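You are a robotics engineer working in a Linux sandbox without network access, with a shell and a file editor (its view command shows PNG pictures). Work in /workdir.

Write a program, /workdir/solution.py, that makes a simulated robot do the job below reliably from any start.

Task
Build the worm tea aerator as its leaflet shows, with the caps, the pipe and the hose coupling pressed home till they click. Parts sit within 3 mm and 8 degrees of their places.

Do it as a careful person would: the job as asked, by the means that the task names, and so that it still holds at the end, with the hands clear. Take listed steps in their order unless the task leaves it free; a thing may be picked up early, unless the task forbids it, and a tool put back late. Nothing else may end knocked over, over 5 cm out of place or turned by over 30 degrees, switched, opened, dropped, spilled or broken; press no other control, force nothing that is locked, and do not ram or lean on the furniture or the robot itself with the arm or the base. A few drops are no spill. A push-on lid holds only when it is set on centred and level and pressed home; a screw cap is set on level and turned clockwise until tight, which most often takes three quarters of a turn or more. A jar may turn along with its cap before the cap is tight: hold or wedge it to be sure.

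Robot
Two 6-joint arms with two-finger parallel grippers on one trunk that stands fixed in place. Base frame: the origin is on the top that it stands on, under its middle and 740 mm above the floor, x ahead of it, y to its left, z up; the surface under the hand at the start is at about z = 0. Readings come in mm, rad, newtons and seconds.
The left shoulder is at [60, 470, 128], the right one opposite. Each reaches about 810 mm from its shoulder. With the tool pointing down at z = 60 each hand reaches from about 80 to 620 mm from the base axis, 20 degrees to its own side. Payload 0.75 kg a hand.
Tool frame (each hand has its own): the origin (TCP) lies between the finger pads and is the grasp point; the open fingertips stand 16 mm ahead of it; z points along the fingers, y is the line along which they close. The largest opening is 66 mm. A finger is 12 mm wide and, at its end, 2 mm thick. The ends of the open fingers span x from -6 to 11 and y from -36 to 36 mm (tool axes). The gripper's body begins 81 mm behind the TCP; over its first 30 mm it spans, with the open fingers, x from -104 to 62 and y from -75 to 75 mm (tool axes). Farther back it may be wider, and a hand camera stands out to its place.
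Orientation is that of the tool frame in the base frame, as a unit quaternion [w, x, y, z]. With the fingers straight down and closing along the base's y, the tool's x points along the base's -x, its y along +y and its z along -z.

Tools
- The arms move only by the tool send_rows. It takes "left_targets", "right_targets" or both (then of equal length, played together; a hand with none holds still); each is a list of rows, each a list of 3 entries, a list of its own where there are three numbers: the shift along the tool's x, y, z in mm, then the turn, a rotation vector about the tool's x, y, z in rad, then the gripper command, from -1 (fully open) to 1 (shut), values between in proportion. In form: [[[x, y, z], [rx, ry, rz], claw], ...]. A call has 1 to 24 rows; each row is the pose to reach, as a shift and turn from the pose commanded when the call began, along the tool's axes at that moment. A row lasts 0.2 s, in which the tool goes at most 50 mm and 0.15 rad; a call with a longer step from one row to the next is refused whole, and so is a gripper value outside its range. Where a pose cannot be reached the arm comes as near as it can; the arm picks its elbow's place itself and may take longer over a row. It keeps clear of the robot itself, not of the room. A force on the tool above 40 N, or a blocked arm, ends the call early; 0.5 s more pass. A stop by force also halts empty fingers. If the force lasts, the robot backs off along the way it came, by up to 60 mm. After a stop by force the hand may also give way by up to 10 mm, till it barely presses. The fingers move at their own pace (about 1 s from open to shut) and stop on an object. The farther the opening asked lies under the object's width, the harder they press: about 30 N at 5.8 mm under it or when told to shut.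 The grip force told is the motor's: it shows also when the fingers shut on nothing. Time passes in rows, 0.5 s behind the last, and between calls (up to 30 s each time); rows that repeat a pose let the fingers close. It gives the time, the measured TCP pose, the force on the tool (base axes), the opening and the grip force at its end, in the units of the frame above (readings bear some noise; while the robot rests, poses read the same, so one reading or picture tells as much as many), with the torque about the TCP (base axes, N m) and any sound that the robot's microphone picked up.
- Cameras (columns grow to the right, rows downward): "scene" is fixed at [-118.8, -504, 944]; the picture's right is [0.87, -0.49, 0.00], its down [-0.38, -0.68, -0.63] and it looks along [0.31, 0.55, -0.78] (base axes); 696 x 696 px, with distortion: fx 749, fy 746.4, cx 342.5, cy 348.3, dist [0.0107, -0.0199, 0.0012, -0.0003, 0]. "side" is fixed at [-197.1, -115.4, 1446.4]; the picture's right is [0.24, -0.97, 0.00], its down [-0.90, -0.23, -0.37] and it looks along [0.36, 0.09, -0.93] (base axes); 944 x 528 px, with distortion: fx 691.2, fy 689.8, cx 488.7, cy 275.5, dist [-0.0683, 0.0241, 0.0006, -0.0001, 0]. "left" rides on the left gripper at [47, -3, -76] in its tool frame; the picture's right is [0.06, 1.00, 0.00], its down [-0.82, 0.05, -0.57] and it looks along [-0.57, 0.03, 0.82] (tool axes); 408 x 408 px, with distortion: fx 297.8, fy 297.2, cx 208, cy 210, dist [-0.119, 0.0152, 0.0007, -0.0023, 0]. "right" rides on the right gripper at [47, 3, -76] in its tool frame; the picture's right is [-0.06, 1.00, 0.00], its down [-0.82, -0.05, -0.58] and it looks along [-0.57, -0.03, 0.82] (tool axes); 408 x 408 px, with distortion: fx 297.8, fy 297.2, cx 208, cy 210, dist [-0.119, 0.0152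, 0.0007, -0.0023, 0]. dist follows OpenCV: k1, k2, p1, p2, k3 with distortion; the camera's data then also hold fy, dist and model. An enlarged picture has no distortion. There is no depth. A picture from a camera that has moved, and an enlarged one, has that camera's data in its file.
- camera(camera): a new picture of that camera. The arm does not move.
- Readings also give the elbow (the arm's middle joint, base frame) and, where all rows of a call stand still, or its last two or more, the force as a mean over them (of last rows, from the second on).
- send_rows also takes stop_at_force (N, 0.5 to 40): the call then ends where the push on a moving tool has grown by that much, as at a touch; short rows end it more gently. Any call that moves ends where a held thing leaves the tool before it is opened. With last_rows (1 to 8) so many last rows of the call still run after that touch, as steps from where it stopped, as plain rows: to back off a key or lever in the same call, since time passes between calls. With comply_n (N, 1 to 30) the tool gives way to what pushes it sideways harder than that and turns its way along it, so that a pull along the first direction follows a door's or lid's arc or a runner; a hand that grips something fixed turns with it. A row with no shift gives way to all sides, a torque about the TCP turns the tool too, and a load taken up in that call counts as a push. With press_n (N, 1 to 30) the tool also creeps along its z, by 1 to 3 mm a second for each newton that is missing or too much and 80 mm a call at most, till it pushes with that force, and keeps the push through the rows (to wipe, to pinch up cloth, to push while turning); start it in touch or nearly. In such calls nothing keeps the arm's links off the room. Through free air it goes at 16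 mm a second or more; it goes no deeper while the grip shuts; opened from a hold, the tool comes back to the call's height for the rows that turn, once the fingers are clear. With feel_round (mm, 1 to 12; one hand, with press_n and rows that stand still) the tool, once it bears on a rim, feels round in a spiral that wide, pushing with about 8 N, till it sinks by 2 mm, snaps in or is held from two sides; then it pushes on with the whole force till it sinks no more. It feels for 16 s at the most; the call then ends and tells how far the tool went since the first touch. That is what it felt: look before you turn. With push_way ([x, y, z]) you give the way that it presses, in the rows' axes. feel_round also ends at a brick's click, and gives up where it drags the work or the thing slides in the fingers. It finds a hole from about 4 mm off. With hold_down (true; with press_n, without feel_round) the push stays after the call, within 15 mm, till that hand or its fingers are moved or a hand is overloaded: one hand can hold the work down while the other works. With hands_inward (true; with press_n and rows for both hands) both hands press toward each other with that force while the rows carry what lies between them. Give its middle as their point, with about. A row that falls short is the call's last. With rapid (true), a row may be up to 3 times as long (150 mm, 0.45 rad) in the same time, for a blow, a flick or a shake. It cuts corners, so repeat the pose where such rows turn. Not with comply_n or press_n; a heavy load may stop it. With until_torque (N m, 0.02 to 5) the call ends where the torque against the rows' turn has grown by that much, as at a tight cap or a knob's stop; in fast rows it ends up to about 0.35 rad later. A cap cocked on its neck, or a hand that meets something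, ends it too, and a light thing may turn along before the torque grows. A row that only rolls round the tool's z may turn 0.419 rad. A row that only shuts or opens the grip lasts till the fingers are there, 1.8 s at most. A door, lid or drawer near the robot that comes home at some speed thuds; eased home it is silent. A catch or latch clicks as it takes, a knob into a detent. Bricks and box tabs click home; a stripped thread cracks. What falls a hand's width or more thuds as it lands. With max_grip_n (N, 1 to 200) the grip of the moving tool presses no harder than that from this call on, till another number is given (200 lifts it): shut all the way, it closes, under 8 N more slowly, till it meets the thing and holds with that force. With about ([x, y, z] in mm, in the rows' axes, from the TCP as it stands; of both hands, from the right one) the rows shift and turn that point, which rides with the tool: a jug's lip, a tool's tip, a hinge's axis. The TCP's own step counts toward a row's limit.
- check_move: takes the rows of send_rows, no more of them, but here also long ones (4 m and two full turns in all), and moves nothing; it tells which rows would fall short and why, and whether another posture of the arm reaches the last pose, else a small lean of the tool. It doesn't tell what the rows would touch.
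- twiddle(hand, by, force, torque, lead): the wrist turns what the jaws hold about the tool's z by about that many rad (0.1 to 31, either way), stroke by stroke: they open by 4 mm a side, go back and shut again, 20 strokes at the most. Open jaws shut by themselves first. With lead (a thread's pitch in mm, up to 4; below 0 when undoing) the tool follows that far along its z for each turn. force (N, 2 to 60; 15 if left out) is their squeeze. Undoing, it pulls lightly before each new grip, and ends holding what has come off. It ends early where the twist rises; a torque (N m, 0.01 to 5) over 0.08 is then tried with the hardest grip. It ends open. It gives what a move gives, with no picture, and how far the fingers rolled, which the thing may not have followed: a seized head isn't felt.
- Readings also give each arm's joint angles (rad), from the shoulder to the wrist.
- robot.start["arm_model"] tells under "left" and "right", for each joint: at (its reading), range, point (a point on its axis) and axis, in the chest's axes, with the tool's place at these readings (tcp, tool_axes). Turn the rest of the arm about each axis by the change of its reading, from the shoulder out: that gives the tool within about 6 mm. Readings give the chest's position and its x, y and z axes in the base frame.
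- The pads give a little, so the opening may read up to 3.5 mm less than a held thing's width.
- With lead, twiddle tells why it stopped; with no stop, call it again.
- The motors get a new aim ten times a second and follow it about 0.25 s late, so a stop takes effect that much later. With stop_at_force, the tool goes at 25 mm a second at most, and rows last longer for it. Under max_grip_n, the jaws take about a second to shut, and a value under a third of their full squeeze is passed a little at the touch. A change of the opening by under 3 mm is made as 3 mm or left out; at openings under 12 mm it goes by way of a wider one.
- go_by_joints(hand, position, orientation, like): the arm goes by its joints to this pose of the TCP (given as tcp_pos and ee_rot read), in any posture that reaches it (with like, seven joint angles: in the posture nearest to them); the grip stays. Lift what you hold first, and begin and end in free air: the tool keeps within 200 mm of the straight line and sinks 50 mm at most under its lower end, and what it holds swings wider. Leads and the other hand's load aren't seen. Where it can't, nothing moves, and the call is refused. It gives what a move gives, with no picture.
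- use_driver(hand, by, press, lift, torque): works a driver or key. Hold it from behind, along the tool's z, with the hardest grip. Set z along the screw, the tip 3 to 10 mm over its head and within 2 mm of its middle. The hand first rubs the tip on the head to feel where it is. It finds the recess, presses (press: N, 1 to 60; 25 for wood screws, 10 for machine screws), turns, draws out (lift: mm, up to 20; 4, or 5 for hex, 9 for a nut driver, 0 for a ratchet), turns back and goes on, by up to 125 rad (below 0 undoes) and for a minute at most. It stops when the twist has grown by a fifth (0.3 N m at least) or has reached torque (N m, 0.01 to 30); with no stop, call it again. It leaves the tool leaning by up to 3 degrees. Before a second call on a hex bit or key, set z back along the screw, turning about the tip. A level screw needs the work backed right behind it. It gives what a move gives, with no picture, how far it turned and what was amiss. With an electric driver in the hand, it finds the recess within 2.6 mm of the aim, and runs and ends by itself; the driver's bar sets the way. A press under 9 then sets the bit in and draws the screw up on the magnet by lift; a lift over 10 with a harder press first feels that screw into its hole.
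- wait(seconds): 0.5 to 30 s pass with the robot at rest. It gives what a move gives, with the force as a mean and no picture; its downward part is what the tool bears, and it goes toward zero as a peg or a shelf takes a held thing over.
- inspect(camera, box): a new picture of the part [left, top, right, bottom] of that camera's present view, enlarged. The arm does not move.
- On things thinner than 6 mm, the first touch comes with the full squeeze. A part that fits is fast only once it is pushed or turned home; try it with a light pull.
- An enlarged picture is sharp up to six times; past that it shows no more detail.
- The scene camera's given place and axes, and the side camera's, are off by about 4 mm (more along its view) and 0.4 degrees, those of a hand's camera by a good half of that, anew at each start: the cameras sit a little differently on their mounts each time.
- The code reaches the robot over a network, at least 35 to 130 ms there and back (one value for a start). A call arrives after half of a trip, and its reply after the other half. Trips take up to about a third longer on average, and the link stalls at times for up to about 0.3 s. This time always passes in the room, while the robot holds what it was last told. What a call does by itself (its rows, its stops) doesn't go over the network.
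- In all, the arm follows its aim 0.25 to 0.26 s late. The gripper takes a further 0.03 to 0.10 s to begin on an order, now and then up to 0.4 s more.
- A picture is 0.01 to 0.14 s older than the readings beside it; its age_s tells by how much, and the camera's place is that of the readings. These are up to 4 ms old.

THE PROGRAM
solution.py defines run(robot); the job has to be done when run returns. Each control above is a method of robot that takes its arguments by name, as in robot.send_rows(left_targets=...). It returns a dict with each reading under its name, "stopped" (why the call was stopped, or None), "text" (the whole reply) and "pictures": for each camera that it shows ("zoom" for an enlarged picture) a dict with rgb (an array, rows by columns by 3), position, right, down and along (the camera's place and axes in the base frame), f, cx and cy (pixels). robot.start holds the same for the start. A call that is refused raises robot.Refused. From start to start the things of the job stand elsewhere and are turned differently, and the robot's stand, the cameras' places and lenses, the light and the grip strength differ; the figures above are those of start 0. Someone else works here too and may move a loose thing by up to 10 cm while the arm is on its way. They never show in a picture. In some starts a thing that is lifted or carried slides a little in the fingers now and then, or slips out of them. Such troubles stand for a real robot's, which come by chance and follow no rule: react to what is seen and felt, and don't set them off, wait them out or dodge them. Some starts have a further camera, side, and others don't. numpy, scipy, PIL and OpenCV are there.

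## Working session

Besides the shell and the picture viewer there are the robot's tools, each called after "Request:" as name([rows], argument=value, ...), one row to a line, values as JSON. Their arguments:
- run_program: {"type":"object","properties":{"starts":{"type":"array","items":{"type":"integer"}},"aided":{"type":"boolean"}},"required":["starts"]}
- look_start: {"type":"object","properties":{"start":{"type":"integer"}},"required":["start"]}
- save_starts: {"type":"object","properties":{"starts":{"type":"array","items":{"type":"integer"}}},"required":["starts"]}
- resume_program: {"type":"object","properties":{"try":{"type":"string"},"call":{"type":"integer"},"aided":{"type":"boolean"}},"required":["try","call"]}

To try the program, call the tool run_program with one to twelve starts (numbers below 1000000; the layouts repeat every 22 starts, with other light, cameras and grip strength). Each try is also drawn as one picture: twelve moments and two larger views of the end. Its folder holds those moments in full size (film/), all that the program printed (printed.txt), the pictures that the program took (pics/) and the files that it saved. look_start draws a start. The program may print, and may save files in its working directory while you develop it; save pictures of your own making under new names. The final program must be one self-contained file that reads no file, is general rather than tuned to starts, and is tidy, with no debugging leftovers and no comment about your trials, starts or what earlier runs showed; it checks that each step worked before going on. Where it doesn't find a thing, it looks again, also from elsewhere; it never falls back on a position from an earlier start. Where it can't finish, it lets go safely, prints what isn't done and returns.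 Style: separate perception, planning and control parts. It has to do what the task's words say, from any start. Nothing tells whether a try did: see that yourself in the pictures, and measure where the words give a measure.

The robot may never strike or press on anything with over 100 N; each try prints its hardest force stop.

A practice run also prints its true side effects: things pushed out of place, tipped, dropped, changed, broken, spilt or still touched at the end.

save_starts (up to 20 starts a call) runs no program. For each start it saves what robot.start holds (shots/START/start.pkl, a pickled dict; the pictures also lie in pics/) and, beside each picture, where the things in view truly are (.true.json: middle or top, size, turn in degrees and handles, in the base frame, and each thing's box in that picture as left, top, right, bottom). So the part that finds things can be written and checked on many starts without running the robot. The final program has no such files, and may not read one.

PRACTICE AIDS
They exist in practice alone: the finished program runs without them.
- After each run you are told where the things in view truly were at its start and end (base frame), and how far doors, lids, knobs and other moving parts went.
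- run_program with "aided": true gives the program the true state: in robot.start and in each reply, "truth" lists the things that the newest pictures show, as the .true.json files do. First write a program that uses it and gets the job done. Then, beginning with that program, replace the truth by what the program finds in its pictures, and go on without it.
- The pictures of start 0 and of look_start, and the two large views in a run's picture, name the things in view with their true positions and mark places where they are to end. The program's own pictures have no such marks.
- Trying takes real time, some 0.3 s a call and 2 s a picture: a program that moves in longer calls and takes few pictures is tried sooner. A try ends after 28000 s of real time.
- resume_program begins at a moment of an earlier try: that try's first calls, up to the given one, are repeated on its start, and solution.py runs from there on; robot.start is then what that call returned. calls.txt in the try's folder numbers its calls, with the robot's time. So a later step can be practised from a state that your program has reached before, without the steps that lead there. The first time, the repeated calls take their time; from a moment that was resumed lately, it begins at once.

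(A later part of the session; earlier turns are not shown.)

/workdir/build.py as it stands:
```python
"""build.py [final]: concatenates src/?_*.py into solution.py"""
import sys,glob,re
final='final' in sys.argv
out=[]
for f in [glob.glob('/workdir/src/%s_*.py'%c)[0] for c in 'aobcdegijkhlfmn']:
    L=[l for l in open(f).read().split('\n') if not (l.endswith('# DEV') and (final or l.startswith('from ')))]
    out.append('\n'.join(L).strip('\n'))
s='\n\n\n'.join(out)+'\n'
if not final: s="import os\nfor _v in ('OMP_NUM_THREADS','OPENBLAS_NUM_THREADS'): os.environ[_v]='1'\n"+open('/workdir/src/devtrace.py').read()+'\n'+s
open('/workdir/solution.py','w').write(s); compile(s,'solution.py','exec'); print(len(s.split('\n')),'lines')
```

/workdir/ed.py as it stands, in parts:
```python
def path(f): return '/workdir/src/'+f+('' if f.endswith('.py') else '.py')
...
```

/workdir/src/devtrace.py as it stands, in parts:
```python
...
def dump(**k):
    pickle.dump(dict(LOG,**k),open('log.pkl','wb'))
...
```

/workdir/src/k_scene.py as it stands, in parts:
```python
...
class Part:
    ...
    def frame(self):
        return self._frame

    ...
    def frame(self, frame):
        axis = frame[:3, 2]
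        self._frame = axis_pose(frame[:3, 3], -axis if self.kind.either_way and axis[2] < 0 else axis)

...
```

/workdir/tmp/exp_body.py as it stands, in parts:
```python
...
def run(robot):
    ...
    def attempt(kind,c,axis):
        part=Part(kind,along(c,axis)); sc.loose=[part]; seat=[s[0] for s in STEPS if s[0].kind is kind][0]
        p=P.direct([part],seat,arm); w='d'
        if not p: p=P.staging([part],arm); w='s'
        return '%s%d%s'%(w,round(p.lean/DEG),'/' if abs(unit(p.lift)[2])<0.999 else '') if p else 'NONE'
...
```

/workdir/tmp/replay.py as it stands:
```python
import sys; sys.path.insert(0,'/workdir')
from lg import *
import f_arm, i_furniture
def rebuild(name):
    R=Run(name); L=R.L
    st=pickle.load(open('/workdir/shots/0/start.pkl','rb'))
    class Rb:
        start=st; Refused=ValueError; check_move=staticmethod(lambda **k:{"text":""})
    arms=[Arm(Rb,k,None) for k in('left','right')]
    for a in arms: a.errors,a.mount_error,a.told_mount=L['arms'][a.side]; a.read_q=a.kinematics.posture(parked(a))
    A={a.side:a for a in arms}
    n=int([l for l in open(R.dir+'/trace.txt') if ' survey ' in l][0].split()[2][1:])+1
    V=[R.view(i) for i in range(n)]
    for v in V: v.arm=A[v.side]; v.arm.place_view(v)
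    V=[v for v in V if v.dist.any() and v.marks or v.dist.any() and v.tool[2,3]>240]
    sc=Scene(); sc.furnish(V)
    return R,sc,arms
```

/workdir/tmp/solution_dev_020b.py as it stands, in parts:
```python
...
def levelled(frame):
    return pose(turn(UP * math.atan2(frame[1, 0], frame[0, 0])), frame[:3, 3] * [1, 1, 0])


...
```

```bash
cd /workdir && echo "PP=$PYTHONPATH" && sed -i 's/along(c,axis)/axis_pose(c,axis)/' tmp/exp_body.py && python3 - <<'E'
import sys; sys.path.insert(0,'tmp')
from replay import *
R,sc,arms=rebuild('020_start32')
base=[m[1] for v in R.L['views'] for m in v['marks'] if m[0]=='base'][-1]
pickle.dump(dict(base=levelled(base),boards=[(b.frame,b.pegs is LARGE_PEGS) for b in sc.boards],leaf=sc.leaflets,pots=sc.pots),open('tmp/scene32.pkl','wb')); print(base[:3,3],[b.frame[:3,3] for b in sc.boards])
E
cp tmp/exp_body.py solution.py
```

```text
[275.96   7.91   0.28] [array([263.52, 287.93,   0.  ]), array([ 270.94, -293.72,    0.  ])]
```

Request:
resume_program(try="020_start32", call=375)

```text
start 32: the program ran to its end; ended at 805 s after 1515 calls; force stops 0; side effects: none; picture: runs/031_start32/film.png
truly, at the start (base frame, mm): rubber gasket middle [340.0, 221.0, 15.0], turned -119.0 degrees; air stone middle [286.0, 443.0, 23.0], turned -175.0 degrees; rubber gasket middle [246.0, 208.0, 15.0], turned 158.0 degrees; air stone middle [409.0, 286.0, 14.0], turned -88.0 degrees; rubber gasket middle [343.0, 453.0, 6.0], turned 79.0 degrees; air stone middle [413.0, 360.0, 23.0], turned -165.0 degrees; rubber gasket middle [409.0, 418.0, 6.0], turned 5.0 degrees; air stone middle [370.0, 154.0, 23.0], turned -133.0 degrees; spacer collar middle [224.0, -147.0, 15.0], turned -10.0 degrees; mesh basket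 middle [301.0, -152.0, 45.0], turned -39.0 degrees; basket lid middle [261.0, -351.0, 19.0], turned 154.0 degrees; stone cap middle [179.0, 444.0, 9.0], turned -119.0 degrees; stone cap middle [152.0, 298.0, 9.0], turned 102.0 degrees; stone cap middle [193.0, 243.0, 18.0], turned 27.0 degrees; stone cap middle [174.0, 172.0, 18.0], turned 167.0 degrees; air pipe middle [328.0, -370.0, 92.0], turned -91.0 degrees
truly, at the end (base frame, mm): rubber gasket middle [325.0, -40.0, 33.0], turned -97.0 degrees; air stone middle [325.0, 60.0, 62.0], turned 135.0 degrees; rubber gasket middle [225.0, -40.0, 33.0], turned 141.0 degrees; air stone middle [225.0, 60.0, 62.0], turned 68.0 degrees; rubber gasket middle [325.0, 60.0, 33.0], turned 16.0 degrees; air stone middle [225.0, -40.0, 62.0], turned 141.0 degrees; rubber gasket middle [225.0, 60.0, 33.0], turned -25.0 degrees; air stone middle [325.0, -40.0, 62.0], turned -136.0 degrees; spacer collar middle [224.0, -147.0, 15.0], turned -10.0 degrees; mesh basket middle [301.0, -152.0, 45.0], turned -39.0 degrees; basket lid middle [261.0, -351.0, 19.0], turned 154.0 degrees; stone cap middle [179.0, 444.0, 9.0], turned -119.0 degrees; stone cap middle [325.0, 60.0, 93.0], turned -133.0 degrees; stone cap middle [225.0, -40.0, 93.0], turned 30.0 degrees; stone cap middle [325.0, -40.0, 94.0], turned 142.0 degrees; air pipe middle [328.0, -370.0, 92.0], turned -91.0 degrees
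jitter ['d-24/', 'd-24/', 'd-24/', 'd-24/', 'd-24/', 'd-24/', 'd-24/', 'd-24/']
cap 1.0 122.0 ['d-24/', 'd-24/', 'd-24/', 'd-24/', 'd-24/', 'd-24/']
cap 1.0 132.0 ['d-24/', 'd-24/', 'NONE', 'd-24/', 'd-24/', 'd-12/']
cap 1.0 147.0 ['d-12/', 'd-24', 'NONE', 'd30', 'd30', 'd30/']
cap -1.0 122.0 ['s136/', 's136/', 'NONE', 's136/', 's136/', 's136/']
cap -1.0 132.0 ['s136/', 's141/', 'NONE', 's136/', 's136/', 's136/']
cap -1.0 147.0 ['s136', 's136', 'NONE', 's136', 's136', 's136']
gasket 1.0 126.0 ['d-24/', 'd-24/', 'NONE', 'd-24/', 'd-24/', 'd-24/']
gasket 1.0 136.0 ['d-24', 'd-24', 'NONE', 'd-24/', 'd-24', 'd-12/']
gasket 1.0 151.0 ['d-12', 'd30', 'NONE', 'd38/', 'd30', 'd30']
stone 1.0 124.5 ['d-24/', 'd-24/', 'd-12', 'd-24/', 'd-24/', 'd-12/']
stone 1.0 134.5 ['d-24/', 'd-12/', 'd-24', 'd-24/', 'd-24/', 'd-12/']
stone 1.0 149.5 ['d-12', 'd-12', 'd-12', 'd30', 'd30', 'd-12']
lid 1.0 138.5 ['d-24', 'd-12/', 'NONE', 'd30', 'd30/', 'd-12/']
lid 1.0 148.5 ['d-12', 'd20/', 'NONE', 'd30', 'd30', 'd30/']
lid 1.0 163.5 ['d30', 'd20', 'NONE', 'd30', 'd20', 'd20']
```

```bash
cd /workdir && echo '{}' > tmp/dev.json && python3 build.py && grep -H "NO PLAN" runs/01[5-9]_*/trace.txt runs/02[0-2]_*/trace.txt | sed 's/  */ /g' | awk '{print $1,$6,$7,$8,$9}' | sed 's/runs\///; s/.trace.txt://' | awk '{k=$1" "$2; n[k]++; p[k]=$3" "$4" "$5} END{for(k in n) print k,n[k],p[k]}' | sort; echo; grep -H " take " runs/02[0-2]_*/trace.txt | sed 's/  */ /g' | awk '{for(i=1;i<=NF;i++) if($i=="cost" && $(i+1)>3.6) print}' | sed 's/runs\///; s/.trace.txt://' | cut -c1-130; echo; grep -H TROUBLE runs/02[0-2]_*/trace.txt | sed 's/  */ /g; s/runs\///; s/.trace.txt://' | cut -c1-130
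```

```text
2994 lines
015_start14 pipe 2 [79.77 31.12 2.8
015_start141003.0 [81.76 1 28.38 3.56] [-0.38
015_start141006.0 [81.85 1 28.48 4.98] [-0.37
015_start141806.0 [80.01 1 30.69 2.2 ]
015_start141817.5 [79.5 1 31.52 2.26] [-0.39
015_start141831.5 [79.65 1 31.76 2.28] [-0.39
015_start141845.0 [79.13 1 31.39 2.54] [-0.4
015_start141858.8 [79.7 1 31.65 2.88] [-0.39
015_start142044.4 [ 1 41.57 611.68 7.
015_start142628.8 [80.5 1 30.87 2.44] [-0.36
016_start2 gasket 5 [396.93 36.36 15.58]
016_start311013.9 [ 1 23.56 579.65 10.17]
019_start4 pipe 56 [ 374.9 -139.16
019_start40 cap 1 [210.22 145.54 15.73]
019_start41002.9 [ 1 385.68 -138.33 -6.45]
019_start41006.4 [ 1 383.02 -137.77 -3.46]
019_start41010.6 [ 1 381.82 -137.85 -2.03]
019_start41014.1 [ 1 380.61 -137.73 0.59]
019_start41068.6 [ 1 376.9 -135.24 2.66]
019_start41075.4 [ 1 384.55 -139.48 -4.12]
019_start41079.0 [ 1 384.86 -139.09 -5.26]
019_start41082.6 [ 1 385.67 -138.95 -6.59]
019_start41086.0 [ 1 386.56 -138.48 -6.97]
019_start41109.2 [ 1 388.33 -155.22 2.77]
019_start41115.4 [ 1 397.96 -158.41 -1.92]
019_start41118.8 [ 1 394.57 -155.69 -0.55]
019_start41121.4 [ 1 395.78 -146.88 -11.34]
019_start41124.0 [ 1 389.55 -136.67 -14.14]
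019_start41149.7 [ 1 369.41 -135.76 3.89]
019_start41155.7 [ 1 378.3 -129.99 -5.33]
019_start41159.0 [ 1 376.97 -129.65 -4.01]
020_start32 cap 1 [177.1 442.05 8.14]
022_start76 cap 1 [177.36 440.86 8.45]

020_start28 741.4 c406 v103 take cap [250.79 403.59 8.84] [-0.01 -0. -1. ] left lean 136.00 cost 5.11 staging
020_start30 652.0 c342 v91 take cap [170.02 210.34 9.77] [-0.01 0. -1. ] right lean -128.00 cost 4.97 staging
020_start32 666.1 c365 v98 take cap [176.41 441.72 8.5 ] [0.02 0. 1. ] left lean -24.00 cost 4.29 
020_start32 782.6 c425 v109 take collar [ 224.97 -148.8 16.76] [0.16 0.99 0.02] right lean 52.00 cost 4.67 
020_start38 563.6 c314 v88 take cap [181.62 452.07 18.44] [ 0. -0.01 1. ] left lean -24.00 cost 5.20 
020_start4 555.1 c264 v74 take coupling [ 201.53 -167.31 21.94] [-0.02 1. -0. ] right lean 52.00 cost 4.26 
020_start4 592.8 c284 v77 take coupling [123.13 -84.94 12.66] [0.37 0.93 0.01] right lean 59.00 cost 4.95 
020_start58 574.8 c332 v90 take cap [254.26 394.03 11.17] [-0.97 0.25 0.01] left lean -90.00 cost 4.20 staging
021_start45 505.1 c286 v80 take stone [504.45 395.45 14.2 ] [ 1. -0.07 0.01] left lean 52.00 cost 5.03 
021_start46 602.0 c320 v90 take cap [173.19 144.31 8.51] [ 0.01 -0. -1. ] right lean -134.00 cost 5.01 staging
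021_start50 640.3 c353 v91 take cap [251.11 403.37 8.26] [-0. 0. -1.] left lean 136.00 cost 5.11 staging
021_start51 486.8 c275 v79 take stone [462.29 237.55 14.59] [1. 0.06 0. ] left lean 52.00 cost 4.39 
021_start59 702.3 c382 v98 take cap [172.02 119.5 9.02] [-0. -0.01 -1. ] left lean 136.00 cost 4.10 staging
021_start61 829.9 c450 v124 take coupling [ 334.59 -409.04 15.23] [0.3 0.95 0.13] right lean 136.00 cost 4.82 staging
021_start62 667.6 c357 v94 take cap [172.35 208.37 6.55] [ 0. -0. -1.] left lean 136.00 cost 5.15 staging
021_start63 545.5 c282 v81 take stone [508.61 294.4 14.11] [ 1. -0.09 0.01] left lean 52.00 cost 4.06 
022_start48 858.9 c462 v119 take coupling [ 192.95 -167.04 22.54] [ 0. 1. -0.] right lean 52.00 cost 3.75 
022_start67 436.4 c235 v68 take stone [503.47 395.62 14.94] [ 1. -0.07 0.01] left lean 52.00 cost 5.05 
022_start74 641.0 c331 v92 take cap [172.82 211.31 8.51] [ 0.03 0.01 -1. ] right lean -128.00 cost 4.96 staging
022_start76 698.2 c366 v103 take cap [176.93 441.2 8.53] [0.02 0.01 1. ] left lean -24.00 cost 4.20 
022_start76 807.6 c418 v114 take collar [ 225.54 -148.98 13.96] [0.17 0.99 0.01] right lean 52.00 cost 4.68 
022_start80 601.9 c334 v90 take cap [252.5 395.22 11.97] [-0.97 0.25 -0. ] left lean -90.00 cost 4.20 staging
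022_start80 915.1 c483 v123 take coupling [ 418.9 -337.18 14.86] [-0.79 0.61 0.01] right lean 45.00 cost 3.68 
022_start82 596.4 c323 v88 take cap [181.41 452.24 18.35] [ 0. -0.01 1. ] left lean -24.00 cost 5.20 
022_start85 418.9 c230 v67 take stone [507.58 294.05 14.22] [ 1. -0.09 0. ] left lean 52.00 cost 4.07 

020_start14 127.6 c71 v26 TROUBLE Slip injected
020_start25 284.4 c158 v53 TROUBLE Trouble the stone has moved
020_start25 371.3 c205 v66 TROUBLE Missing the stone is not where it was
020_start25 815.9 c434 v114 TROUBLE NoWay no clear way
020_start26 142.8 c77 v29 TROUBLE Slip injected
020_start26 252.3 c134 v42 TROUBLE NoWay no clear way
020_start26 279.0 c146 v44 TROUBLE Slip injected
020_start26 394.6 c201 v57 TROUBLE Slip injected
020_start28 171.7 c94 v33 TROUBLE Slip injected
020_start28 375.6 c203 v60 TROUBLE Slip injected
020_start28 499.0 c269 v75 TROUBLE Slip injected
020_start28 568.5 c309 v84 TROUBLE Slip injected
020_start28 698.5 c378 v97 TROUBLE Slip injected
020_start30 852.0 c439 v111 TROUBLE NoWay no clear way
020_start32 153.0 c85 v33 TROUBLE Trouble the gasket has slid in the fingers
020_start35 233.6 c123 v38 TROUBLE Slip injected
020_start35 264.3 c136 v43 TROUBLE Trouble the basket has moved
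020_start35 407.7 c201 v58 TROUBLE Slip injected
020_start4 141.3 c77 v29 TROUBLE Slip injected
020_start4 374.3 c178 v51 TROUBLE NoWay no clear way
020_start4 454.2 c215 v59 TROUBLE Slip injected
020_start4 471.0 c225 v62 TROUBLE Missing the lid is not where it was
020_start4 581.9 c278 v76 TROUBLE Slip injected
021_start45 187.7 c104 v35 TROUBLE Trouble the gasket has slid in the fingers
021_start45 661.8 c364 v98 TROUBLE Trouble the cap has moved
021_start45 705.5 c388 v104 TROUBLE Missing the cap is not where it was
021_start48 693.6 c378 v102 TROUBLE Trouble the collar has moved
021_start48 699.4 c380 v103 TROUBLE Missing the collar is not where it was
021_start48 797.6 c422 v114 TROUBLE NoWay no clear way
021_start48 797.6 c422 v114 TROUBLE NoWay no clear way
021_start48 797.6 c422 v114 TROUBLE NoWay no clear way
021_start48 797.6 c422 v114 TROUBLE NoWay no clear way
021_start48 797.6 c422 v114 TROUBLE NoWay no clear way
021_start48 797.6 c422 v114 TROUBLE NoWay no clear way
021_start48 797.6 c422 v114 TROUBLE NoWay no clear way
021_start48 797.6 c422 v114 TROUBLE NoWay no clear way
021_start48 797.6 c422 v114 TROUBLE NoWay no clear way
021_start48 797.6 c422 v114 TROUBLE NoWay no clear way
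021_start48 797.6 c422 v114 TROUBLE NoWay no clear way
021_start48 797.6 c422 v114 TROUBLE NoWay no clear way
021_start48 797.6 c422 v114 TROUBLE NoWay no clear way
021_start48 797.6 c422 v114 TROUBLE NoWay no clear way
021_start48 797.6 c422 v114 TROUBLE NoWay no clear way
021_start48 797.6 c422 v114 TROUBLE NoWay no clear way
021_start48 797.6 c422 v114 TROUBLE NoWay no clear way
021_start48 797.6 c422 v114 TROUBLE NoWay no clear way
021_start48 797.6 c422 v114 TROUBLE NoWay no clear way
021_start48 797.6 c422 v114 TROUBLE NoWay no clear way
021_start48 797.6 c422 v114 TROUBLE NoWay no clear way
021_start48 797.6 c422 v114 TROUBLE NoWay no clear way
021_start48 797.6 c422 v114 TROUBLE NoWay no clear way
021_start48 797.6 c422 v114 TROUBLE NoWay no clear way
021_start50 358.6 c198 v57 TROUBLE Slip stopped in row 11 (left hand): the held thing left the tool; the commanded pose is now the
021_start50 870.7 c463 v113 TROUBLE Lost the base is not where it was
021_start50 878.1 c467 v115 TROUBLE Trouble the basket has slid in the fingers
021_start51 170.1 c96 v34 TROUBLE Trouble the gasket has slid in the fingers
021_start51 486.8 c275 v79 TROUBLE Trouble the stone has moved
021_start55 447.9 c250 v69 TROUBLE Slip stopped in row 13 (left hand): the held thing left the tool; the commanded pose is now the
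021_start55 480.9 c267 v72 TROUBLE Slip stopped in row 8 (left hand): the held thing left the tool; the commanded pose is now the 
021_start56 190.0 c106 v36 TROUBLE Trouble the gasket has moved
021_start59 190.2 c108 v36 TROUBLE Trouble the gasket has slid in the fingers
021_start61 503.9 c281 v82 TROUBLE Trouble the cap has moved
021_start61 588.7 c327 v93 TROUBLE Missing the cap is not where it was
021_start63 156.7 c87 v32 TROUBLE Trouble the gasket has slid in the fingers
021_start63 200.1 c112 v37 TROUBLE Trouble the gasket has slid in the fingers
021_start63 770.5 c395 v105 TROUBLE Trouble the cap has moved
021_start63 773.8 c397 v106 TROUBLE Missing the cap is not where it was
022_start67 566.0 c295 v81 TROUBLE Trouble the cap has moved
022_start67 656.7 c344 v92 TROUBLE Missing the cap is not where it was
022_start69 372.7 c209 v66 TROUBLE Trouble the stone has slid in the fingers
022_start73 370.9 c210 v66 TROUBLE Trouble the stone has moved
022_start73 373.0 c212 v67 TROUBLE Missing the stone is not where it was
022_start74 299.0 c153 v51 TROUBLE Trouble the stone has moved
022_start80 258.5 c140 v44 TROUBLE Slip stopped in row 9 (left hand): the held thing left the tool; the commanded pose is now the 
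022_start80 915.1 c483 v123 TROUBLE Trouble the coupling has moved
022_start80 921.5 c486 v124 TROUBLE Missing the coupling is not where it was
```

```bash
cd /workdir && python3 build.py final && python3 tmp/lint.py; python3 build.py
```

```text
2879 lines
dup top GASKET 666
unused top run 2868
unused method View rubber
unused method View mesh
unused local edges spacing 742
unused local edges eye 742
long []
>120: 40
[(1311, 'def footprint(view, shape, frame):'), (1440, '            hidden |= footprint(view, shape, frame)'), (1454, '                        hidden |= footprint(view, kind.shape, part.last_seen)'), (1459, '                    hidden |= footprint(view, kind.shape, part.frame)'), (2347, '        view.covered = np.maximum(view.covered, footprint(view, self.kind.shape, view.tool @ self.frame))'), (2875, "        print(f'Stopped: {trouble}.')"), (2878, "    print(f'Not in place or not clicked home: {left}.' if left else 'The aerator is built.')")]
2994 lines
```

Request:
run_program(starts=[54,98,60,88,47,72,77,78,81,83,84,52])

```text
start 54: the program ran to its end; ended at 1007 s after 659 calls; force stops 0; side effects: none; picture: runs/032_start54/film.png
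truly, at the start (base frame, mm): rubber gasket middle [340.0, 221.0, 15.0], turned -119.0 degrees; air stone middle [286.0, 443.0, 23.0], turned -175.0 degrees; rubber gasket middle [246.0, 208.0, 15.0], turned 158.0 degrees; air stone middle [409.0, 286.0, 14.0], turned -88.0 degrees; rubber gasket middle [343.0, 453.0, 6.0], turned 79.0 degrees; air stone middle [414.0, 360.0, 23.0], turned -165.0 degrees; rubber gasket middle [409.0, 417.0, 6.0], turned 5.0 degrees; air stone middle [370.0, 154.0, 23.0], turned -133.0 degrees; spacer collar middle [224.0, -147.0, 15.0], turned -10.0 degrees; mesh basket middle [301.0, -153.0, 45.0], turned -39.0 degrees; basket lid middle [261.0, -351.0, 19.0], turned 154.0 degrees; stone cap middle [179.0, 444.0, 9.0], turned -119.0 degrees; stone cap middle [152.0, 298.0, 9.0], turned 102.0 degrees; stone cap middle [193.0, 243.0, 18.0], turned 26.0 degrees; stone cap middle [174.0, 172.0, 18.0], turned 167.0 degrees; air pipe middle [328.0, -370.0, 92.0], turned -91.0 degrees
truly, at the end (base frame, mm): rubber gasket middle [325.0, -40.0, 33.0], turned -95.0 degrees; air stone middle [326.0, 60.0, 62.0], turned 136.0 degrees; rubber gasket middle [225.0, -41.0, 33.0], turned 141.0 degrees; air stone middle [225.0, 60.0, 62.0], turned 67.0 degrees; rubber gasket middle [325.0, 60.0, 33.0], turned 25.0 degrees; air stone middle [225.0, -40.0, 62.0], turned 145.0 degrees; rubber gasket middle [225.0, 60.0, 33.0], turned -24.0 degrees; air stone middle [325.0, -41.0, 62.0], turned -136.0 degrees; spacer collar middle [275.0, 9.0, 56.0], turned 126.0 degrees; mesh basket middle [276.0, 10.0, 107.0], turned -46.0 degrees; basket lid middle [275.0, 10.0, 157.0], turned 143.0 degrees; stone cap middle [225.0, 60.0, 93.0], turned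 171.0 degrees; stone cap middle [325.0, 60.0, 93.0], turned -133.0 degrees; stone cap middle [225.0, -40.0, 93.0], turned 32.0 degrees; stone cap middle [325.0, -40.0, 93.0], turned 146.0 degrees; air pipe middle [275.0, 10.0, 110.0], turned -45.0 degrees
The aerator is built.

start 98: the program ran to its end; ended at 970 s after 524 calls; force stops 0; side effects: none; picture: runs/032_start98/film.png
truly, at the start (base frame, mm): rubber gasket middle [340.0, 221.0, 15.0], turned -119.0 degrees; air stone middle [286.0, 443.0, 23.0], turned -175.0 degrees; rubber gasket middle [246.0, 208.0, 15.0], turned 158.0 degrees; air stone middle [409.0, 286.0, 14.0], turned -88.0 degrees; rubber gasket middle [343.0, 453.0, 6.0], turned 79.0 degrees; air stone middle [413.0, 360.0, 23.0], turned -165.0 degrees; rubber gasket middle [409.0, 418.0, 6.0], turned 5.0 degrees; air stone middle [370.0, 154.0, 23.0], turned -133.0 degrees; spacer collar middle [224.0, -147.0, 15.0], turned -10.0 degrees; mesh basket middle [301.0, -152.0, 45.0], turned -39.0 degrees; basket lid middle [261.0, -351.0, 19.0], turned 154.0 degrees; stone cap middle [179.0, 444.0, 9.0], turned -119.0 degrees; stone cap middle [152.0, 298.0, 9.0], turned 102.0 degrees; stone cap middle [193.0, 243.0, 18.0], turned 27.0 degrees; stone cap middle [174.0, 172.0, 18.0], turned 167.0 degrees; air pipe middle [328.0, -370.0, 92.0], turned -91.0 degrees
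truly, at the end (base frame, mm): rubber gasket middle [325.0, -39.0, 33.0], turned -94.0 degrees; air stone middle [325.0, 61.0, 62.0], turned 135.0 degrees; rubber gasket middle [225.0, -40.0, 33.0], turned 141.0 degrees; air stone middle [225.0, 61.0, 62.0], turned 125.0 degrees; rubber gasket middle [325.0, 60.0, 33.0], turned 25.0 degrees; air stone middle [226.0, -40.0, 62.0], turned 140.0 degrees; rubber gasket middle [225.0, 60.0, 33.0], turned -24.0 degrees; air stone middle [325.0, -39.0, 62.0], turned -135.0 degrees; spacer collar middle [275.0, 10.0, 56.0], turned 174.0 degrees; mesh basket middle [275.0, 11.0, 107.0], turned -43.0 degrees; basket lid middle [275.0, 10.0, 157.0], turned -126.0 degrees; stone cap middle [225.0, 60.0, 93.0], turned 171.0 degrees; stone cap middle [325.0, 60.0, 93.0], turned 33.0 degrees; stone cap middle [225.0, -40.0, 93.0], turned 45.0 degrees; stone cap middle [325.0, -40.0, 93.0], turned 145.0 degrees; air pipe middle [275.0, 10.0, 110.0], turned -46.0 degrees
The aerator is built.

start 60: the program ran to its end; ended at 906 s after 502 calls; force stops 0; side effects: none; picture: runs/032_start60/film.png
truly, at the start (base frame, mm): rubber gasket middle [406.0, 440.0, 6.0], turned -18.0 degrees; air stone middle [395.0, 499.0, 23.0], turned -7.0 degrees; rubber gasket middle [356.0, 254.0, 15.0], turned -5.0 degrees; air stone middle [297.0, 391.0, 32.0], turned 101.0 degrees; rubber gasket middle [274.0, 215.0, 13.0], turned -165.0 degrees; air stone middle [282.0, 456.0, 32.0], turned 175.0 degrees; rubber gasket middle [408.0, 219.0, 6.0], turned 102.0 degrees; air stone middle [405.0, 326.0, 23.0], turned -9.0 degrees; spacer collar middle [176.0, -103.0, 20.0], turned -122.0 degrees; mesh basket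 middle [281.0, -92.0, 49.0], turned 49.0 degrees; basket lid middle [203.0, -184.0, 19.0], turned -92.0 degrees; stone cap middle [147.0, 279.0, 9.0], turned -69.0 degrees; stone cap middle [220.0, 328.0, 18.0], turned 144.0 degrees; stone cap middle [151.0, 212.0, 9.0], turned 173.0 degrees; stone cap middle [190.0, 452.0, 18.0], turned -97.0 degrees; air pipe middle [310.0, -258.0, 92.0], turned -92.0 degrees
truly, at the end (base frame, mm): rubber gasket middle [225.0, 110.0, 33.0], turned -124.0 degrees; air stone middle [224.0, 110.0, 62.0], turned -94.0 degrees; rubber gasket middle [325.0, 110.0, 33.0], turned -39.0 degrees; air stone middle [225.0, 10.0, 62.0], turned 49.0 degrees; rubber gasket middle [325.0, 9.0, 33.0], turned -149.0 degrees; air stone middle [325.0, 111.0, 62.0], turned 124.0 degrees; rubber gasket middle [225.0, 10.0, 33.0], turned 67.0 degrees; air stone middle [325.0, 9.0, 62.0], turned -47.0 degrees; spacer collar middle [275.0, 61.0, 56.0], turned -83.0 degrees; mesh basket middle [274.0, 61.0, 107.0], turned 26.0 degrees; basket lid middle [275.0, 61.0, 157.0], turned -78.0 degrees; stone cap middle [325.0, 110.0, 93.0], turned -161.0 degrees; stone cap middle [225.0, 10.0, 93.0], turned 71.0 degrees; stone cap middle [325.0, 10.0, 93.0], turned -162.0 degrees; stone cap middle [225.0, 110.0, 93.0], turned -155.0 degrees; air pipe middle [275.0, 60.0, 110.0], turned -65.0 degrees
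The aerator is built.

start 88: the program ran to its end; ended at 972 s after 634 calls; force stops 0; side effects: none; picture: runs/032_start88/film.png
truly, at the start (base frame, mm): rubber gasket middle [288.0, 501.0, 6.0], turned -148.0 degrees; air stone middle [408.0, 496.0, 23.0], turned 101.0 degrees; rubber gasket middle [448.0, 339.0, 6.0], turned 68.0 degrees; air stone middle [357.0, 367.0, 32.0], turned -15.0 degrees; rubber gasket middle [444.0, 432.0, 6.0], turned 148.0 degrees; air stone middle [355.0, 490.0, 23.0], turned -20.0 degrees; rubber gasket middle [352.0, 243.0, 15.0], turned -11.0 degrees; air stone middle [285.0, 373.0, 32.0], turned -68.0 degrees; spacer collar middle [434.0, -76.0, 11.0], turned 46.0 degrees; mesh basket middle [328.0, -175.0, 49.0], turned -157.0 degrees; basket lid middle [205.0, -207.0, 18.0], turned -79.0 degrees; stone cap middle [201.0, 436.0, 9.0], turned -139.0 degrees; stone cap middle [196.0, 386.0, 9.0], turned -156.0 degrees; stone cap middle [202.0, 271.0, 9.0], turned 20.0 degrees; stone cap middle [226.0, 317.0, 18.0], turned 77.0 degrees; air pipe middle [368.0, -271.0, 92.0], turned -90.0 degrees
truly, at the end (base frame, mm): rubber gasket middle [275.0, 110.0, 33.0], turned 135.0 degrees; air stone middle [375.0, 10.0, 62.0], turned 41.0 degrees; rubber gasket middle [274.0, 10.0, 33.0], turned 21.0 degrees; air stone middle [275.0, 10.0, 62.0], turned -61.0 degrees; rubber gasket middle [375.0, 110.0, 33.0], turned 117.0 degrees; air stone middle [376.0, 110.0, 62.0], turned -73.0 degrees; rubber gasket middle [375.0, 10.0, 33.0], turned -29.0 degrees; air stone middle [275.0, 110.0, 62.0], turned -105.0 degrees; spacer collar middle [325.0, 60.0, 56.0], turned 92.0 degrees; mesh basket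 middle [324.0, 60.0, 107.0], turned -98.0 degrees; basket lid middle [325.0, 60.0, 157.0], turned 166.0 degrees; stone cap middle [275.0, 110.0, 93.0], turned 160.0 degrees; stone cap middle [375.0, 110.0, 93.0], turned -37.0 degrees; stone cap middle [275.0, 10.0, 93.0], turned -34.0 degrees; stone cap middle [375.0, 10.0, 93.0], turned 64.0 degrees; air pipe middle [325.0, 60.0, 110.0], turned -61.0 degrees
The aerator is built.

start 47: the program ran to its end; ended at 947 s after 634 calls; force stops 0; side effects: none; picture: runs/032_start47/film.png
truly, at the start (base frame, mm): rubber gasket middle [369.0, 358.0, 15.0], turned 17.0 degrees; air stone middle [326.0, 436.0, 23.0], turned 172.0 degrees; rubber gasket middle [340.0, 294.0, 15.0], turned -136.0 degrees; air stone middle [435.0, 237.0, 23.0], turned -128.0 degrees; rubber gasket middle [424.0, 427.0, 6.0], turned 163.0 degrees; air stone middle [450.0, 301.0, 23.0], turned -101.0 degrees; rubber gasket middle [427.0, 149.0, 6.0], turned -47.0 degrees; air stone middle [323.0, 142.0, 15.0], turned 174.0 degrees; spacer collar middle [272.0, -168.0, 17.0], turned 154.0 degrees; mesh basket middle [376.0, -262.0, 49.0], turned 171.0 degrees; basket lid middle [215.0, -333.0, 16.0], turned 59.0 degrees; stone cap middle [211.0, 424.0, 9.0], turned 97.0 degrees; stone cap middle [203.0, 144.0, 9.0], turned 179.0 degrees; stone cap middle [296.0, 141.0, 9.0], turned -28.0 degrees; stone cap middle [197.0, 348.0, 9.0], turned -144.0 degrees; air pipe middle [404.0, -335.0, 92.0], turned -70.0 degrees
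truly, at the end (base frame, mm): rubber gasket middle [275.0, 60.0, 33.0], turned 36.0 degrees; air stone middle [376.0, 60.0, 62.0], turned 127.0 degrees; rubber gasket middle [275.0, -41.0, 33.0], turned -158.0 degrees; air stone middle [374.0, -40.0, 62.0], turned -169.0 degrees; rubber gasket middle [375.0, 60.0, 33.0], turned 102.0 degrees; air stone middle [275.0, -41.0, 62.0], turned -144.0 degrees; rubber gasket middle [375.0, -40.0, 33.0], turned -65.0 degrees; air stone middle [275.0, 60.0, 62.0], turned 96.0 degrees; spacer collar middle [325.0, 10.0, 56.0], turned 116.0 degrees; mesh basket middle [325.0, 9.0, 107.0], turned -116.0 degrees; basket lid middle [326.0, 10.0, 157.0], turned -48.0 degrees; stone cap middle [375.0, 60.0, 93.0], turned -73.0 degrees; stone cap middle [375.0, -40.0, 93.0], turned 155.0 degrees; stone cap middle [275.0, 60.0, 93.0], turned 99.0 degrees; stone cap middle [275.0, -40.0, 93.0], turned -50.0 degrees; air pipe middle [325.0, 10.0, 110.0], turned -30.0 degrees
The aerator is built.

start 72: the program ran to its end; ended at 928 s after 537 calls; force stops 0; side effects: none; picture: runs/032_start72/film.png
truly, at the start (base frame, mm): rubber gasket middle [453.0, 246.0, 6.0], turned 87.0 degrees; air stone middle [357.0, 191.0, 32.0], turned -162.0 degrees; rubber gasket middle [431.0, 308.0, 10.0], turned -83.0 degrees; air stone middle [342.0, 400.0, 23.0], turned -80.0 degrees; rubber gasket middle [305.0, 97.0, 6.0], turned 118.0 degrees; air stone middle [450.0, 101.0, 23.0], turned 168.0 degrees; rubber gasket middle [374.0, 104.0, 10.0], turned 94.0 degrees; air stone middle [309.0, 242.0, 32.0], turned 8.0 degrees; spacer collar middle [284.0, -273.0, 20.0], turned -53.0 degrees; mesh basket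 middle [389.0, -221.0, 49.0], turned 51.0 degrees; basket lid middle [201.0, -327.0, 17.0], turned -11.0 degrees; stone cap middle [199.0, 232.0, 9.0], turned 119.0 degrees; stone cap middle [202.0, 346.0, 9.0], turned -34.0 degrees; stone cap middle [253.0, 401.0, 9.0], turned -119.0 degrees; stone cap middle [196.0, 132.0, 9.0], turned 129.0 degrees; air pipe middle [384.0, -402.0, 92.0], turned -80.0 degrees
truly, at the end (base frame, mm): rubber gasket middle [275.0, 10.0, 33.0], turned 51.0 degrees; air stone middle [375.0, 11.0, 62.0], turned -131.0 degrees; rubber gasket middle [374.0, -90.0, 33.0], turned -112.0 degrees; air stone middle [275.0, 11.0, 62.0], turned -132.0 degrees; rubber gasket middle [275.0, -90.0, 33.0], turned 81.0 degrees; air stone middle [374.0, -89.0, 62.0], turned -179.0 degrees; rubber gasket middle [375.0, 11.0, 33.0], turned 110.0 degrees; air stone middle [276.0, -90.0, 62.0], turned 10.0 degrees; spacer collar middle [325.0, -40.0, 56.0], turned 12.0 degrees; mesh basket middle [325.0, -39.0, 107.0], turned 117.0 degrees; basket lid middle [324.0, -40.0, 157.0], turned -129.0 degrees; stone cap middle [275.0, -90.0, 93.0], turned 51.0 degrees; stone cap middle [375.0, 10.0, 93.0], turned 89.0 degrees; stone cap middle [275.0, 10.0, 93.0], turned -137.0 degrees; stone cap middle [375.0, -90.0, 93.0], turned 147.0 degrees; air pipe middle [325.0, -40.0, 110.0], turned -44.0 degrees
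The aerator is built.

start 77: the program ran to its end; ended at 969 s after 503 calls; force stops 0; side effects: none; picture: runs/032_start77/film.png
truly, at the start (base frame, mm): rubber gasket middle [416.0, 292.0, 15.0], turned 139.0 degrees; air stone middle [488.0, 261.0, 23.0], turned -176.0 degrees; rubber gasket middle [425.0, 365.0, 13.0], turned 143.0 degrees; air stone middle [505.0, 188.0, 15.0], turned 87.0 degrees; rubber gasket middle [347.0, 283.0, 15.0], turned 94.0 degrees; air stone middle [509.0, 339.0, 23.0], turned -95.0 degrees; rubber gasket middle [364.0, 115.0, 13.0], turned -136.0 degrees; air stone middle [362.0, 395.0, 23.0], turned -3.0 degrees; spacer collar middle [264.0, -226.0, 16.0], turned 35.0 degrees; mesh basket middle [488.0, -184.0, 45.0], turned -140.0 degrees; basket lid middle [256.0, -348.0, 16.0], turned 167.0 degrees; stone cap middle [247.0, 165.0, 9.0], turned 125.0 degrees; stone cap middle [255.0, 102.0, 9.0], turned -12.0 degrees; stone cap middle [279.0, 380.0, 9.0], turned 20.0 degrees; stone cap middle [309.0, 192.0, 18.0], turned -175.0 degrees; air pipe middle [426.0, -394.0, 92.0], turned -93.0 degrees
truly, at the end (base frame, mm): rubber gasket middle [425.0, 10.0, 33.0], turned 144.0 degrees; air stone middle [425.0, -90.0, 62.0], turned 48.0 degrees; rubber gasket middle [325.0, -90.0, 33.0], turned -18.0 degrees; air stone middle [325.0, 10.0, 62.0], turned -138.0 degrees; rubber gasket middle [325.0, 10.0, 33.0], turned 67.0 degrees; air stone middle [325.0, -90.0, 62.0], turned 172.0 degrees; rubber gasket middle [425.0, -90.0, 33.0], turned 168.0 degrees; air stone middle [425.0, 11.0, 62.0], turned 6.0 degrees; spacer collar middle [375.0, -40.0, 56.0], turned -86.0 degrees; mesh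 basket middle [375.0, -41.0, 107.0], turned -124.0 degrees; basket lid middle [375.0, -41.0, 157.0], turned 56.0 degrees; stone cap middle [325.0, -90.0, 93.0], turned 74.0 degrees; stone cap middle [425.0, -90.0, 93.0], turned -37.0 degrees; stone cap middle [325.0, 10.0, 93.0], turned 13.0 degrees; stone cap middle [425.0, 10.0, 93.0], turned -133.0 degrees; air pipe middle [375.0, -40.0, 110.0], turned -51.0 degrees
The aerator is built.

start 78: the program ran to its end; ended at 957 s after 505 calls; force stops 0; side effects: none; picture: runs/032_start78/film.png
truly, at the start (base frame, mm): rubber gasket middle [451.0, 310.0, 15.0], turned -124.0 degrees; air stone middle [394.0, 380.0, 23.0], turned -180.0 degrees; rubber gasket middle [475.0, 392.0, 6.0], turned -48.0 degrees; air stone middle [333.0, 393.0, 23.0], turned -171.0 degrees; rubber gasket middle [499.0, 238.0, 6.0], turned -165.0 degrees; air stone middle [349.0, 230.0, 32.0], turned 12.0 degrees; rubber gasket middle [371.0, 112.0, 12.0], turned -104.0 degrees; air stone middle [505.0, 177.0, 23.0], turned 66.0 degrees; spacer collar middle [249.0, -390.0, 11.0], turned -6.0 degrees; mesh basket middle [421.0, -213.0, 49.0], turned 139.0 degrees; basket lid middle [245.0, -204.0, 15.0], turned 155.0 degrees; stone cap middle [273.0, 270.0, 18.0], turned -180.0 degrees; stone cap middle [246.0, 324.0, 9.0], turned 94.0 degrees; stone cap middle [427.0, 91.0, 9.0], turned -76.0 degrees; stone cap middle [318.0, 301.0, 18.0], turned 130.0 degrees; air pipe middle [425.0, -395.0, 92.0], turned -90.0 degrees
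truly, at the end (base frame, mm): rubber gasket middle [425.0, 10.0, 33.0], turned -126.0 degrees; air stone middle [425.0, 10.0, 62.0], turned 113.0 degrees; rubber gasket middle [325.0, 10.0, 33.0], turned -104.0 degrees; air stone middle [325.0, 11.0, 62.0], turned 145.0 degrees; rubber gasket middle [325.0, -90.0, 33.0], turned -157.0 degrees; air stone middle [325.0, -90.0, 62.0], turned 33.0 degrees; rubber gasket middle [425.0, -90.0, 33.0], turned -84.0 degrees; air stone middle [425.0, -90.0, 62.0], turned 83.0 degrees; spacer collar middle [375.0, -40.0, 56.0], turned -112.0 degrees; mesh basket middle [375.0, -40.0, 107.0], turned 112.0 degrees; basket lid middle [374.0, -40.0, 157.0], turned 167.0 degrees; stone cap middle [425.0, 10.0, 93.0], turned 128.0 degrees; stone cap middle [325.0, 10.0, 93.0], turned 57.0 degrees; stone cap middle [425.0, -90.0, 93.0], turned -27.0 degrees; stone cap middle [325.0, -90.0, 93.0], turned 144.0 degrees; air pipe middle [375.0, -40.0, 110.0], turned -47.0 degrees
The aerator is built.

start 81: the program ran to its end; ended at 980 s after 579 calls; force stops 0; side effects: none; picture: runs/032_start81/film.png
truly, at the start (base frame, mm): rubber gasket middle [374.0, 62.0, 12.0], turned -171.0 degrees; air stone middle [311.0, 343.0, 14.0], turned 179.0 degrees; rubber gasket middle [450.0, 347.0, 6.0], turned 25.0 degrees; air stone middle [458.0, 272.0, 23.0], turned -132.0 degrees; rubber gasket middle [434.0, 202.0, 6.0], turned -67.0 degrees; air stone middle [450.0, 131.0, 14.0], turned -88.0 degrees; rubber gasket middle [288.0, 153.0, 15.0], turned 47.0 degrees; air stone middle [372.0, 354.0, 23.0], turned -30.0 degrees; spacer collar middle [273.0, -314.0, 20.0], turned -99.0 degrees; mesh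 basket middle [376.0, -342.0, 49.0], turned 43.0 degrees; basket lid middle [215.0, -411.0, 19.0], turned 74.0 degrees; stone cap middle [276.0, 74.0, 18.0], turned -60.0 degrees; stone cap middle [229.0, 42.0, 9.0], turned 118.0 degrees; stone cap middle [228.0, 195.0, 18.0], turned 44.0 degrees; stone cap middle [173.0, 123.0, 9.0], turned 69.0 degrees; air pipe middle [369.0, -441.0, 92.0], turned -79.0 degrees
truly, at the end (base frame, mm): rubber gasket middle [275.0, -140.0, 33.0], turned -165.0 degrees; air stone middle [375.0, -140.0, 62.0], turned -136.0 degrees; rubber gasket middle [276.0, -40.0, 33.0], turned -53.0 degrees; air stone middle [275.0, -139.0, 62.0], turned 94.0 degrees; rubber gasket middle [375.0, -40.0, 33.0], turned -103.0 degrees; air stone middle [275.0, -40.0, 62.0], turned -68.0 degrees; rubber gasket middle [375.0, -140.0, 33.0], turned 37.0 degrees; air stone middle [375.0, -40.0, 62.0], turned -23.0 degrees; spacer collar middle [325.0, -91.0, 56.0], turned -35.0 degrees; mesh basket middle [325.0, -89.0, 107.0], turned 122.0 degrees; basket lid middle [325.0, -90.0, 157.0], turned -25.0 degrees; stone cap middle [375.0, -140.0, 93.0], turned -98.0 degrees; stone cap middle [275.0, -140.0, 93.0], turned 103.0 degrees; stone cap middle [375.0, -40.0, 93.0], turned -1.0 degrees; stone cap middle [275.0, -40.0, 93.0], turned -32.0 degrees; air pipe middle [325.0, -90.0, 110.0], turned -27.0 degrees
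The aerator is built.

start 83: the program ran to its end; ended at 929 s after 505 calls; force stops 0; side effects: none; picture: runs/032_start83/film.png
truly, at the start (base frame, mm): rubber gasket middle [353.0, 173.0, 15.0], turned 3.0 degrees; air stone middle [461.0, 439.0, 23.0], turned 75.0 degrees; rubber gasket middle [397.0, 376.0, 15.0], turned 26.0 degrees; air stone middle [401.0, 199.0, 32.0], turned -107.0 degrees; rubber gasket middle [502.0, 263.0, 6.0], turned -144.0 degrees; air stone middle [397.0, 442.0, 23.0], turned -130.0 degrees; rubber gasket middle [503.0, 151.0, 6.0], turned -138.0 degrees; air stone middle [488.0, 383.0, 23.0], turned -36.0 degrees; spacer collar middle [418.0, -126.0, 11.0], turned -139.0 degrees; mesh basket middle [377.0, -306.0, 49.0], turned 167.0 degrees; basket lid middle [246.0, -317.0, 19.0], turned -107.0 degrees; stone cap middle [249.0, 343.0, 9.0], turned 23.0 degrees; stone cap middle [255.0, 147.0, 9.0], turned 112.0 degrees; stone cap middle [246.0, 413.0, 9.0], turned 124.0 degrees; stone cap middle [307.0, 151.0, 9.0], turned 127.0 degrees; air pipe middle [408.0, -364.0, 92.0], turned -84.0 degrees
truly, at the end (base frame, mm): rubber gasket middle [325.0, 60.0, 33.0], turned -83.0 degrees; air stone middle [326.0, -40.0, 62.0], turned 46.0 degrees; air stone middle [425.0, -39.0, 62.0], turned -167.0 degrees; rubber gasket middle [326.0, -40.0, 33.0], turned 179.0 degrees; air stone middle [325.0, 60.0, 62.0], turned 179.0 degrees; rubber gasket middle [425.0, -39.0, 33.0], turned -127.0 degrees; air stone middle [424.0, 61.0, 62.0], turned -72.0 degrees; spacer collar middle [375.0, 11.0, 56.0], turned -78.0 degrees; mesh basket middle [375.0, 10.0, 107.0], turned -118.0 degrees; basket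 lid middle [375.0, 11.0, 157.0], turned -47.0 degrees; stone cap middle [425.0, 60.0, 93.0], turned -8.0 degrees; stone cap middle [425.0, -40.0, 93.0], turned 104.0 degrees; stone cap middle [325.0, 60.0, 93.0], turned 113.0 degrees; stone cap middle [325.0, -40.0, 93.0], turned 147.0 degrees; air pipe middle [375.0, 10.0, 110.0], turned -44.0 degrees; hose coupling middle [375.0, 11.0, 200.0], turned -135.0 degrees
The aerator is built.

start 84: the program ran to its end; ended at 1098 s after 743 calls; force stops 0; side effects: none; picture: runs/032_start84/film.png
truly, at the start (base frame, mm): rubber gasket middle [455.0, 327.0, 6.0], turned -91.0 degrees; air stone middle [394.0, 86.0, 14.0], turned -1.0 degrees; rubber gasket middle [455.0, 256.0, 6.0], turned 125.0 degrees; air stone middle [292.0, 291.0, 32.0], turned 7.0 degrees; rubber gasket middle [297.0, 401.0, 6.0], turned 91.0 degrees; air stone middle [283.0, 157.0, 32.0], turned -8.0 degrees; rubber gasket middle [396.0, 383.0, 6.0], turned 172.0 degrees; air stone middle [454.0, 100.0, 23.0], turned -150.0 degrees; spacer collar middle [200.0, -224.0, 20.0], turned 147.0 degrees; mesh basket middle [375.0, -326.0, 49.0], turned 73.0 degrees; basket lid middle [232.0, -345.0, 19.0], turned -98.0 degrees; stone cap middle [169.0, 209.0, 9.0], turned -151.0 degrees; stone cap middle [207.0, 147.0, 14.0], turned 2.0 degrees; stone cap middle [229.0, 393.0, 9.0], turned 28.0 degrees; stone cap middle [234.0, 91.0, 9.0], turned -139.0 degrees; air pipe middle [331.0, -430.0, 92.0], turned -98.0 degrees
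truly, at the end (base frame, mm): rubber gasket middle [275.0, -90.0, 33.0], turned -171.0 degrees; air stone middle [275.0, 10.0, 62.0], turned -140.0 degrees; rubber gasket middle [375.0, -91.0, 33.0], turned 135.0 degrees; air stone middle [376.0, 9.0, 62.0], turned -11.0 degrees; rubber gasket middle [375.0, 10.0, 33.0], turned 51.0 degrees; air stone middle [374.0, -90.0, 62.0], turned -27.0 degrees; rubber gasket middle [275.0, 11.0, 33.0], turned 165.0 degrees; air stone middle [275.0, -90.0, 62.0], turned -175.0 degrees; spacer collar middle [325.0, -40.0, 56.0], turned -168.0 degrees; mesh basket middle [324.0, -39.0, 107.0], turned 152.0 degrees; basket lid middle [325.0, -41.0, 157.0], turned -76.0 degrees; stone cap middle [275.0, 10.0, 93.0], turned -20.0 degrees; stone cap middle [275.0, -90.0, 93.0], turned 112.0 degrees; stone cap middle [375.0, 10.0, 93.0], turned -142.0 degrees; stone cap middle [375.0, -90.0, 93.0], turned -161.0 degrees; air pipe middle [325.0, -40.0, 110.0], turned -47.0 degrees
The aerator is built.

start 52: the program ran to its end; ended at 1036 s after 601 calls; force stops 0; side effects: none; picture: runs/032_start52/film.png
truly, at the start (base frame, mm): rubber gasket middle [355.0, 327.0, 15.0], turned 106.0 degrees; air stone middle [445.0, 278.0, 14.0], turned -94.0 degrees; rubber gasket middle [385.0, 394.0, 6.0], turned -15.0 degrees; air stone middle [455.0, 150.0, 14.0], turned -93.0 degrees; rubber gasket middle [421.0, 249.0, 13.0], turned 114.0 degrees; air stone middle [307.0, 303.0, 32.0], turned -93.0 degrees; rubber gasket middle [290.0, 196.0, 15.0], turned 98.0 degrees; air stone middle [446.0, 95.0, 23.0], turned 117.0 degrees; spacer collar middle [381.0, -452.0, 11.0], turned -4.0 degrees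; mesh basket middle [351.0, -183.0, 49.0], turned 86.0 degrees; basket lid middle [240.0, -193.0, 19.0], turned 62.0 degrees; stone cap middle [224.0, 317.0, 18.0], turned 45.0 degrees; stone cap middle [263.0, 128.0, 18.0], turned 131.0 degrees; stone cap middle [176.0, 211.0, 9.0], turned -173.0 degrees; stone cap middle [198.0, 90.0, 9.0], turned 154.0 degrees; air pipe middle [385.0, -363.0, 92.0], turned -87.0 degrees
truly, at the end (base frame, mm): rubber gasket middle [275.0, -89.0, 33.0], turned 16.0 degrees; air stone middle [276.0, 11.0, 62.0], turned 100.0 degrees; rubber gasket middle [375.0, 10.0, 33.0], turned -58.0 degrees; air stone middle [375.0, 11.0, 62.0], turned 49.0 degrees; rubber gasket middle [275.0, 11.0, 33.0], turned 9.0 degrees; air stone middle [275.0, -89.0, 62.0], turned -98.0 degrees; rubber gasket middle [375.0, -90.0, 33.0], turned 43.0 degrees; air stone middle [375.0, -90.0, 62.0], turned 131.0 degrees; spacer collar middle [325.0, -39.0, 56.0], turned 128.0 degrees; mesh basket middle [325.0, -39.0, 107.0], turned 54.0 degrees; basket lid middle [325.0, -39.0, 157.0], turned 19.0 degrees; stone cap middle [375.0, 10.0, 93.0], turned 1.0 degrees; stone cap middle [275.0, -90.0, 93.0], turned 75.0 degrees; stone cap middle [275.0, 10.0, 94.0], turned -1.0 degrees; stone cap middle [375.0, -90.0, 93.0], turned 128.0 degrees; air pipe middle [325.0, -40.0, 110.0], turned -47.0 degrees
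The aerator is built.
```

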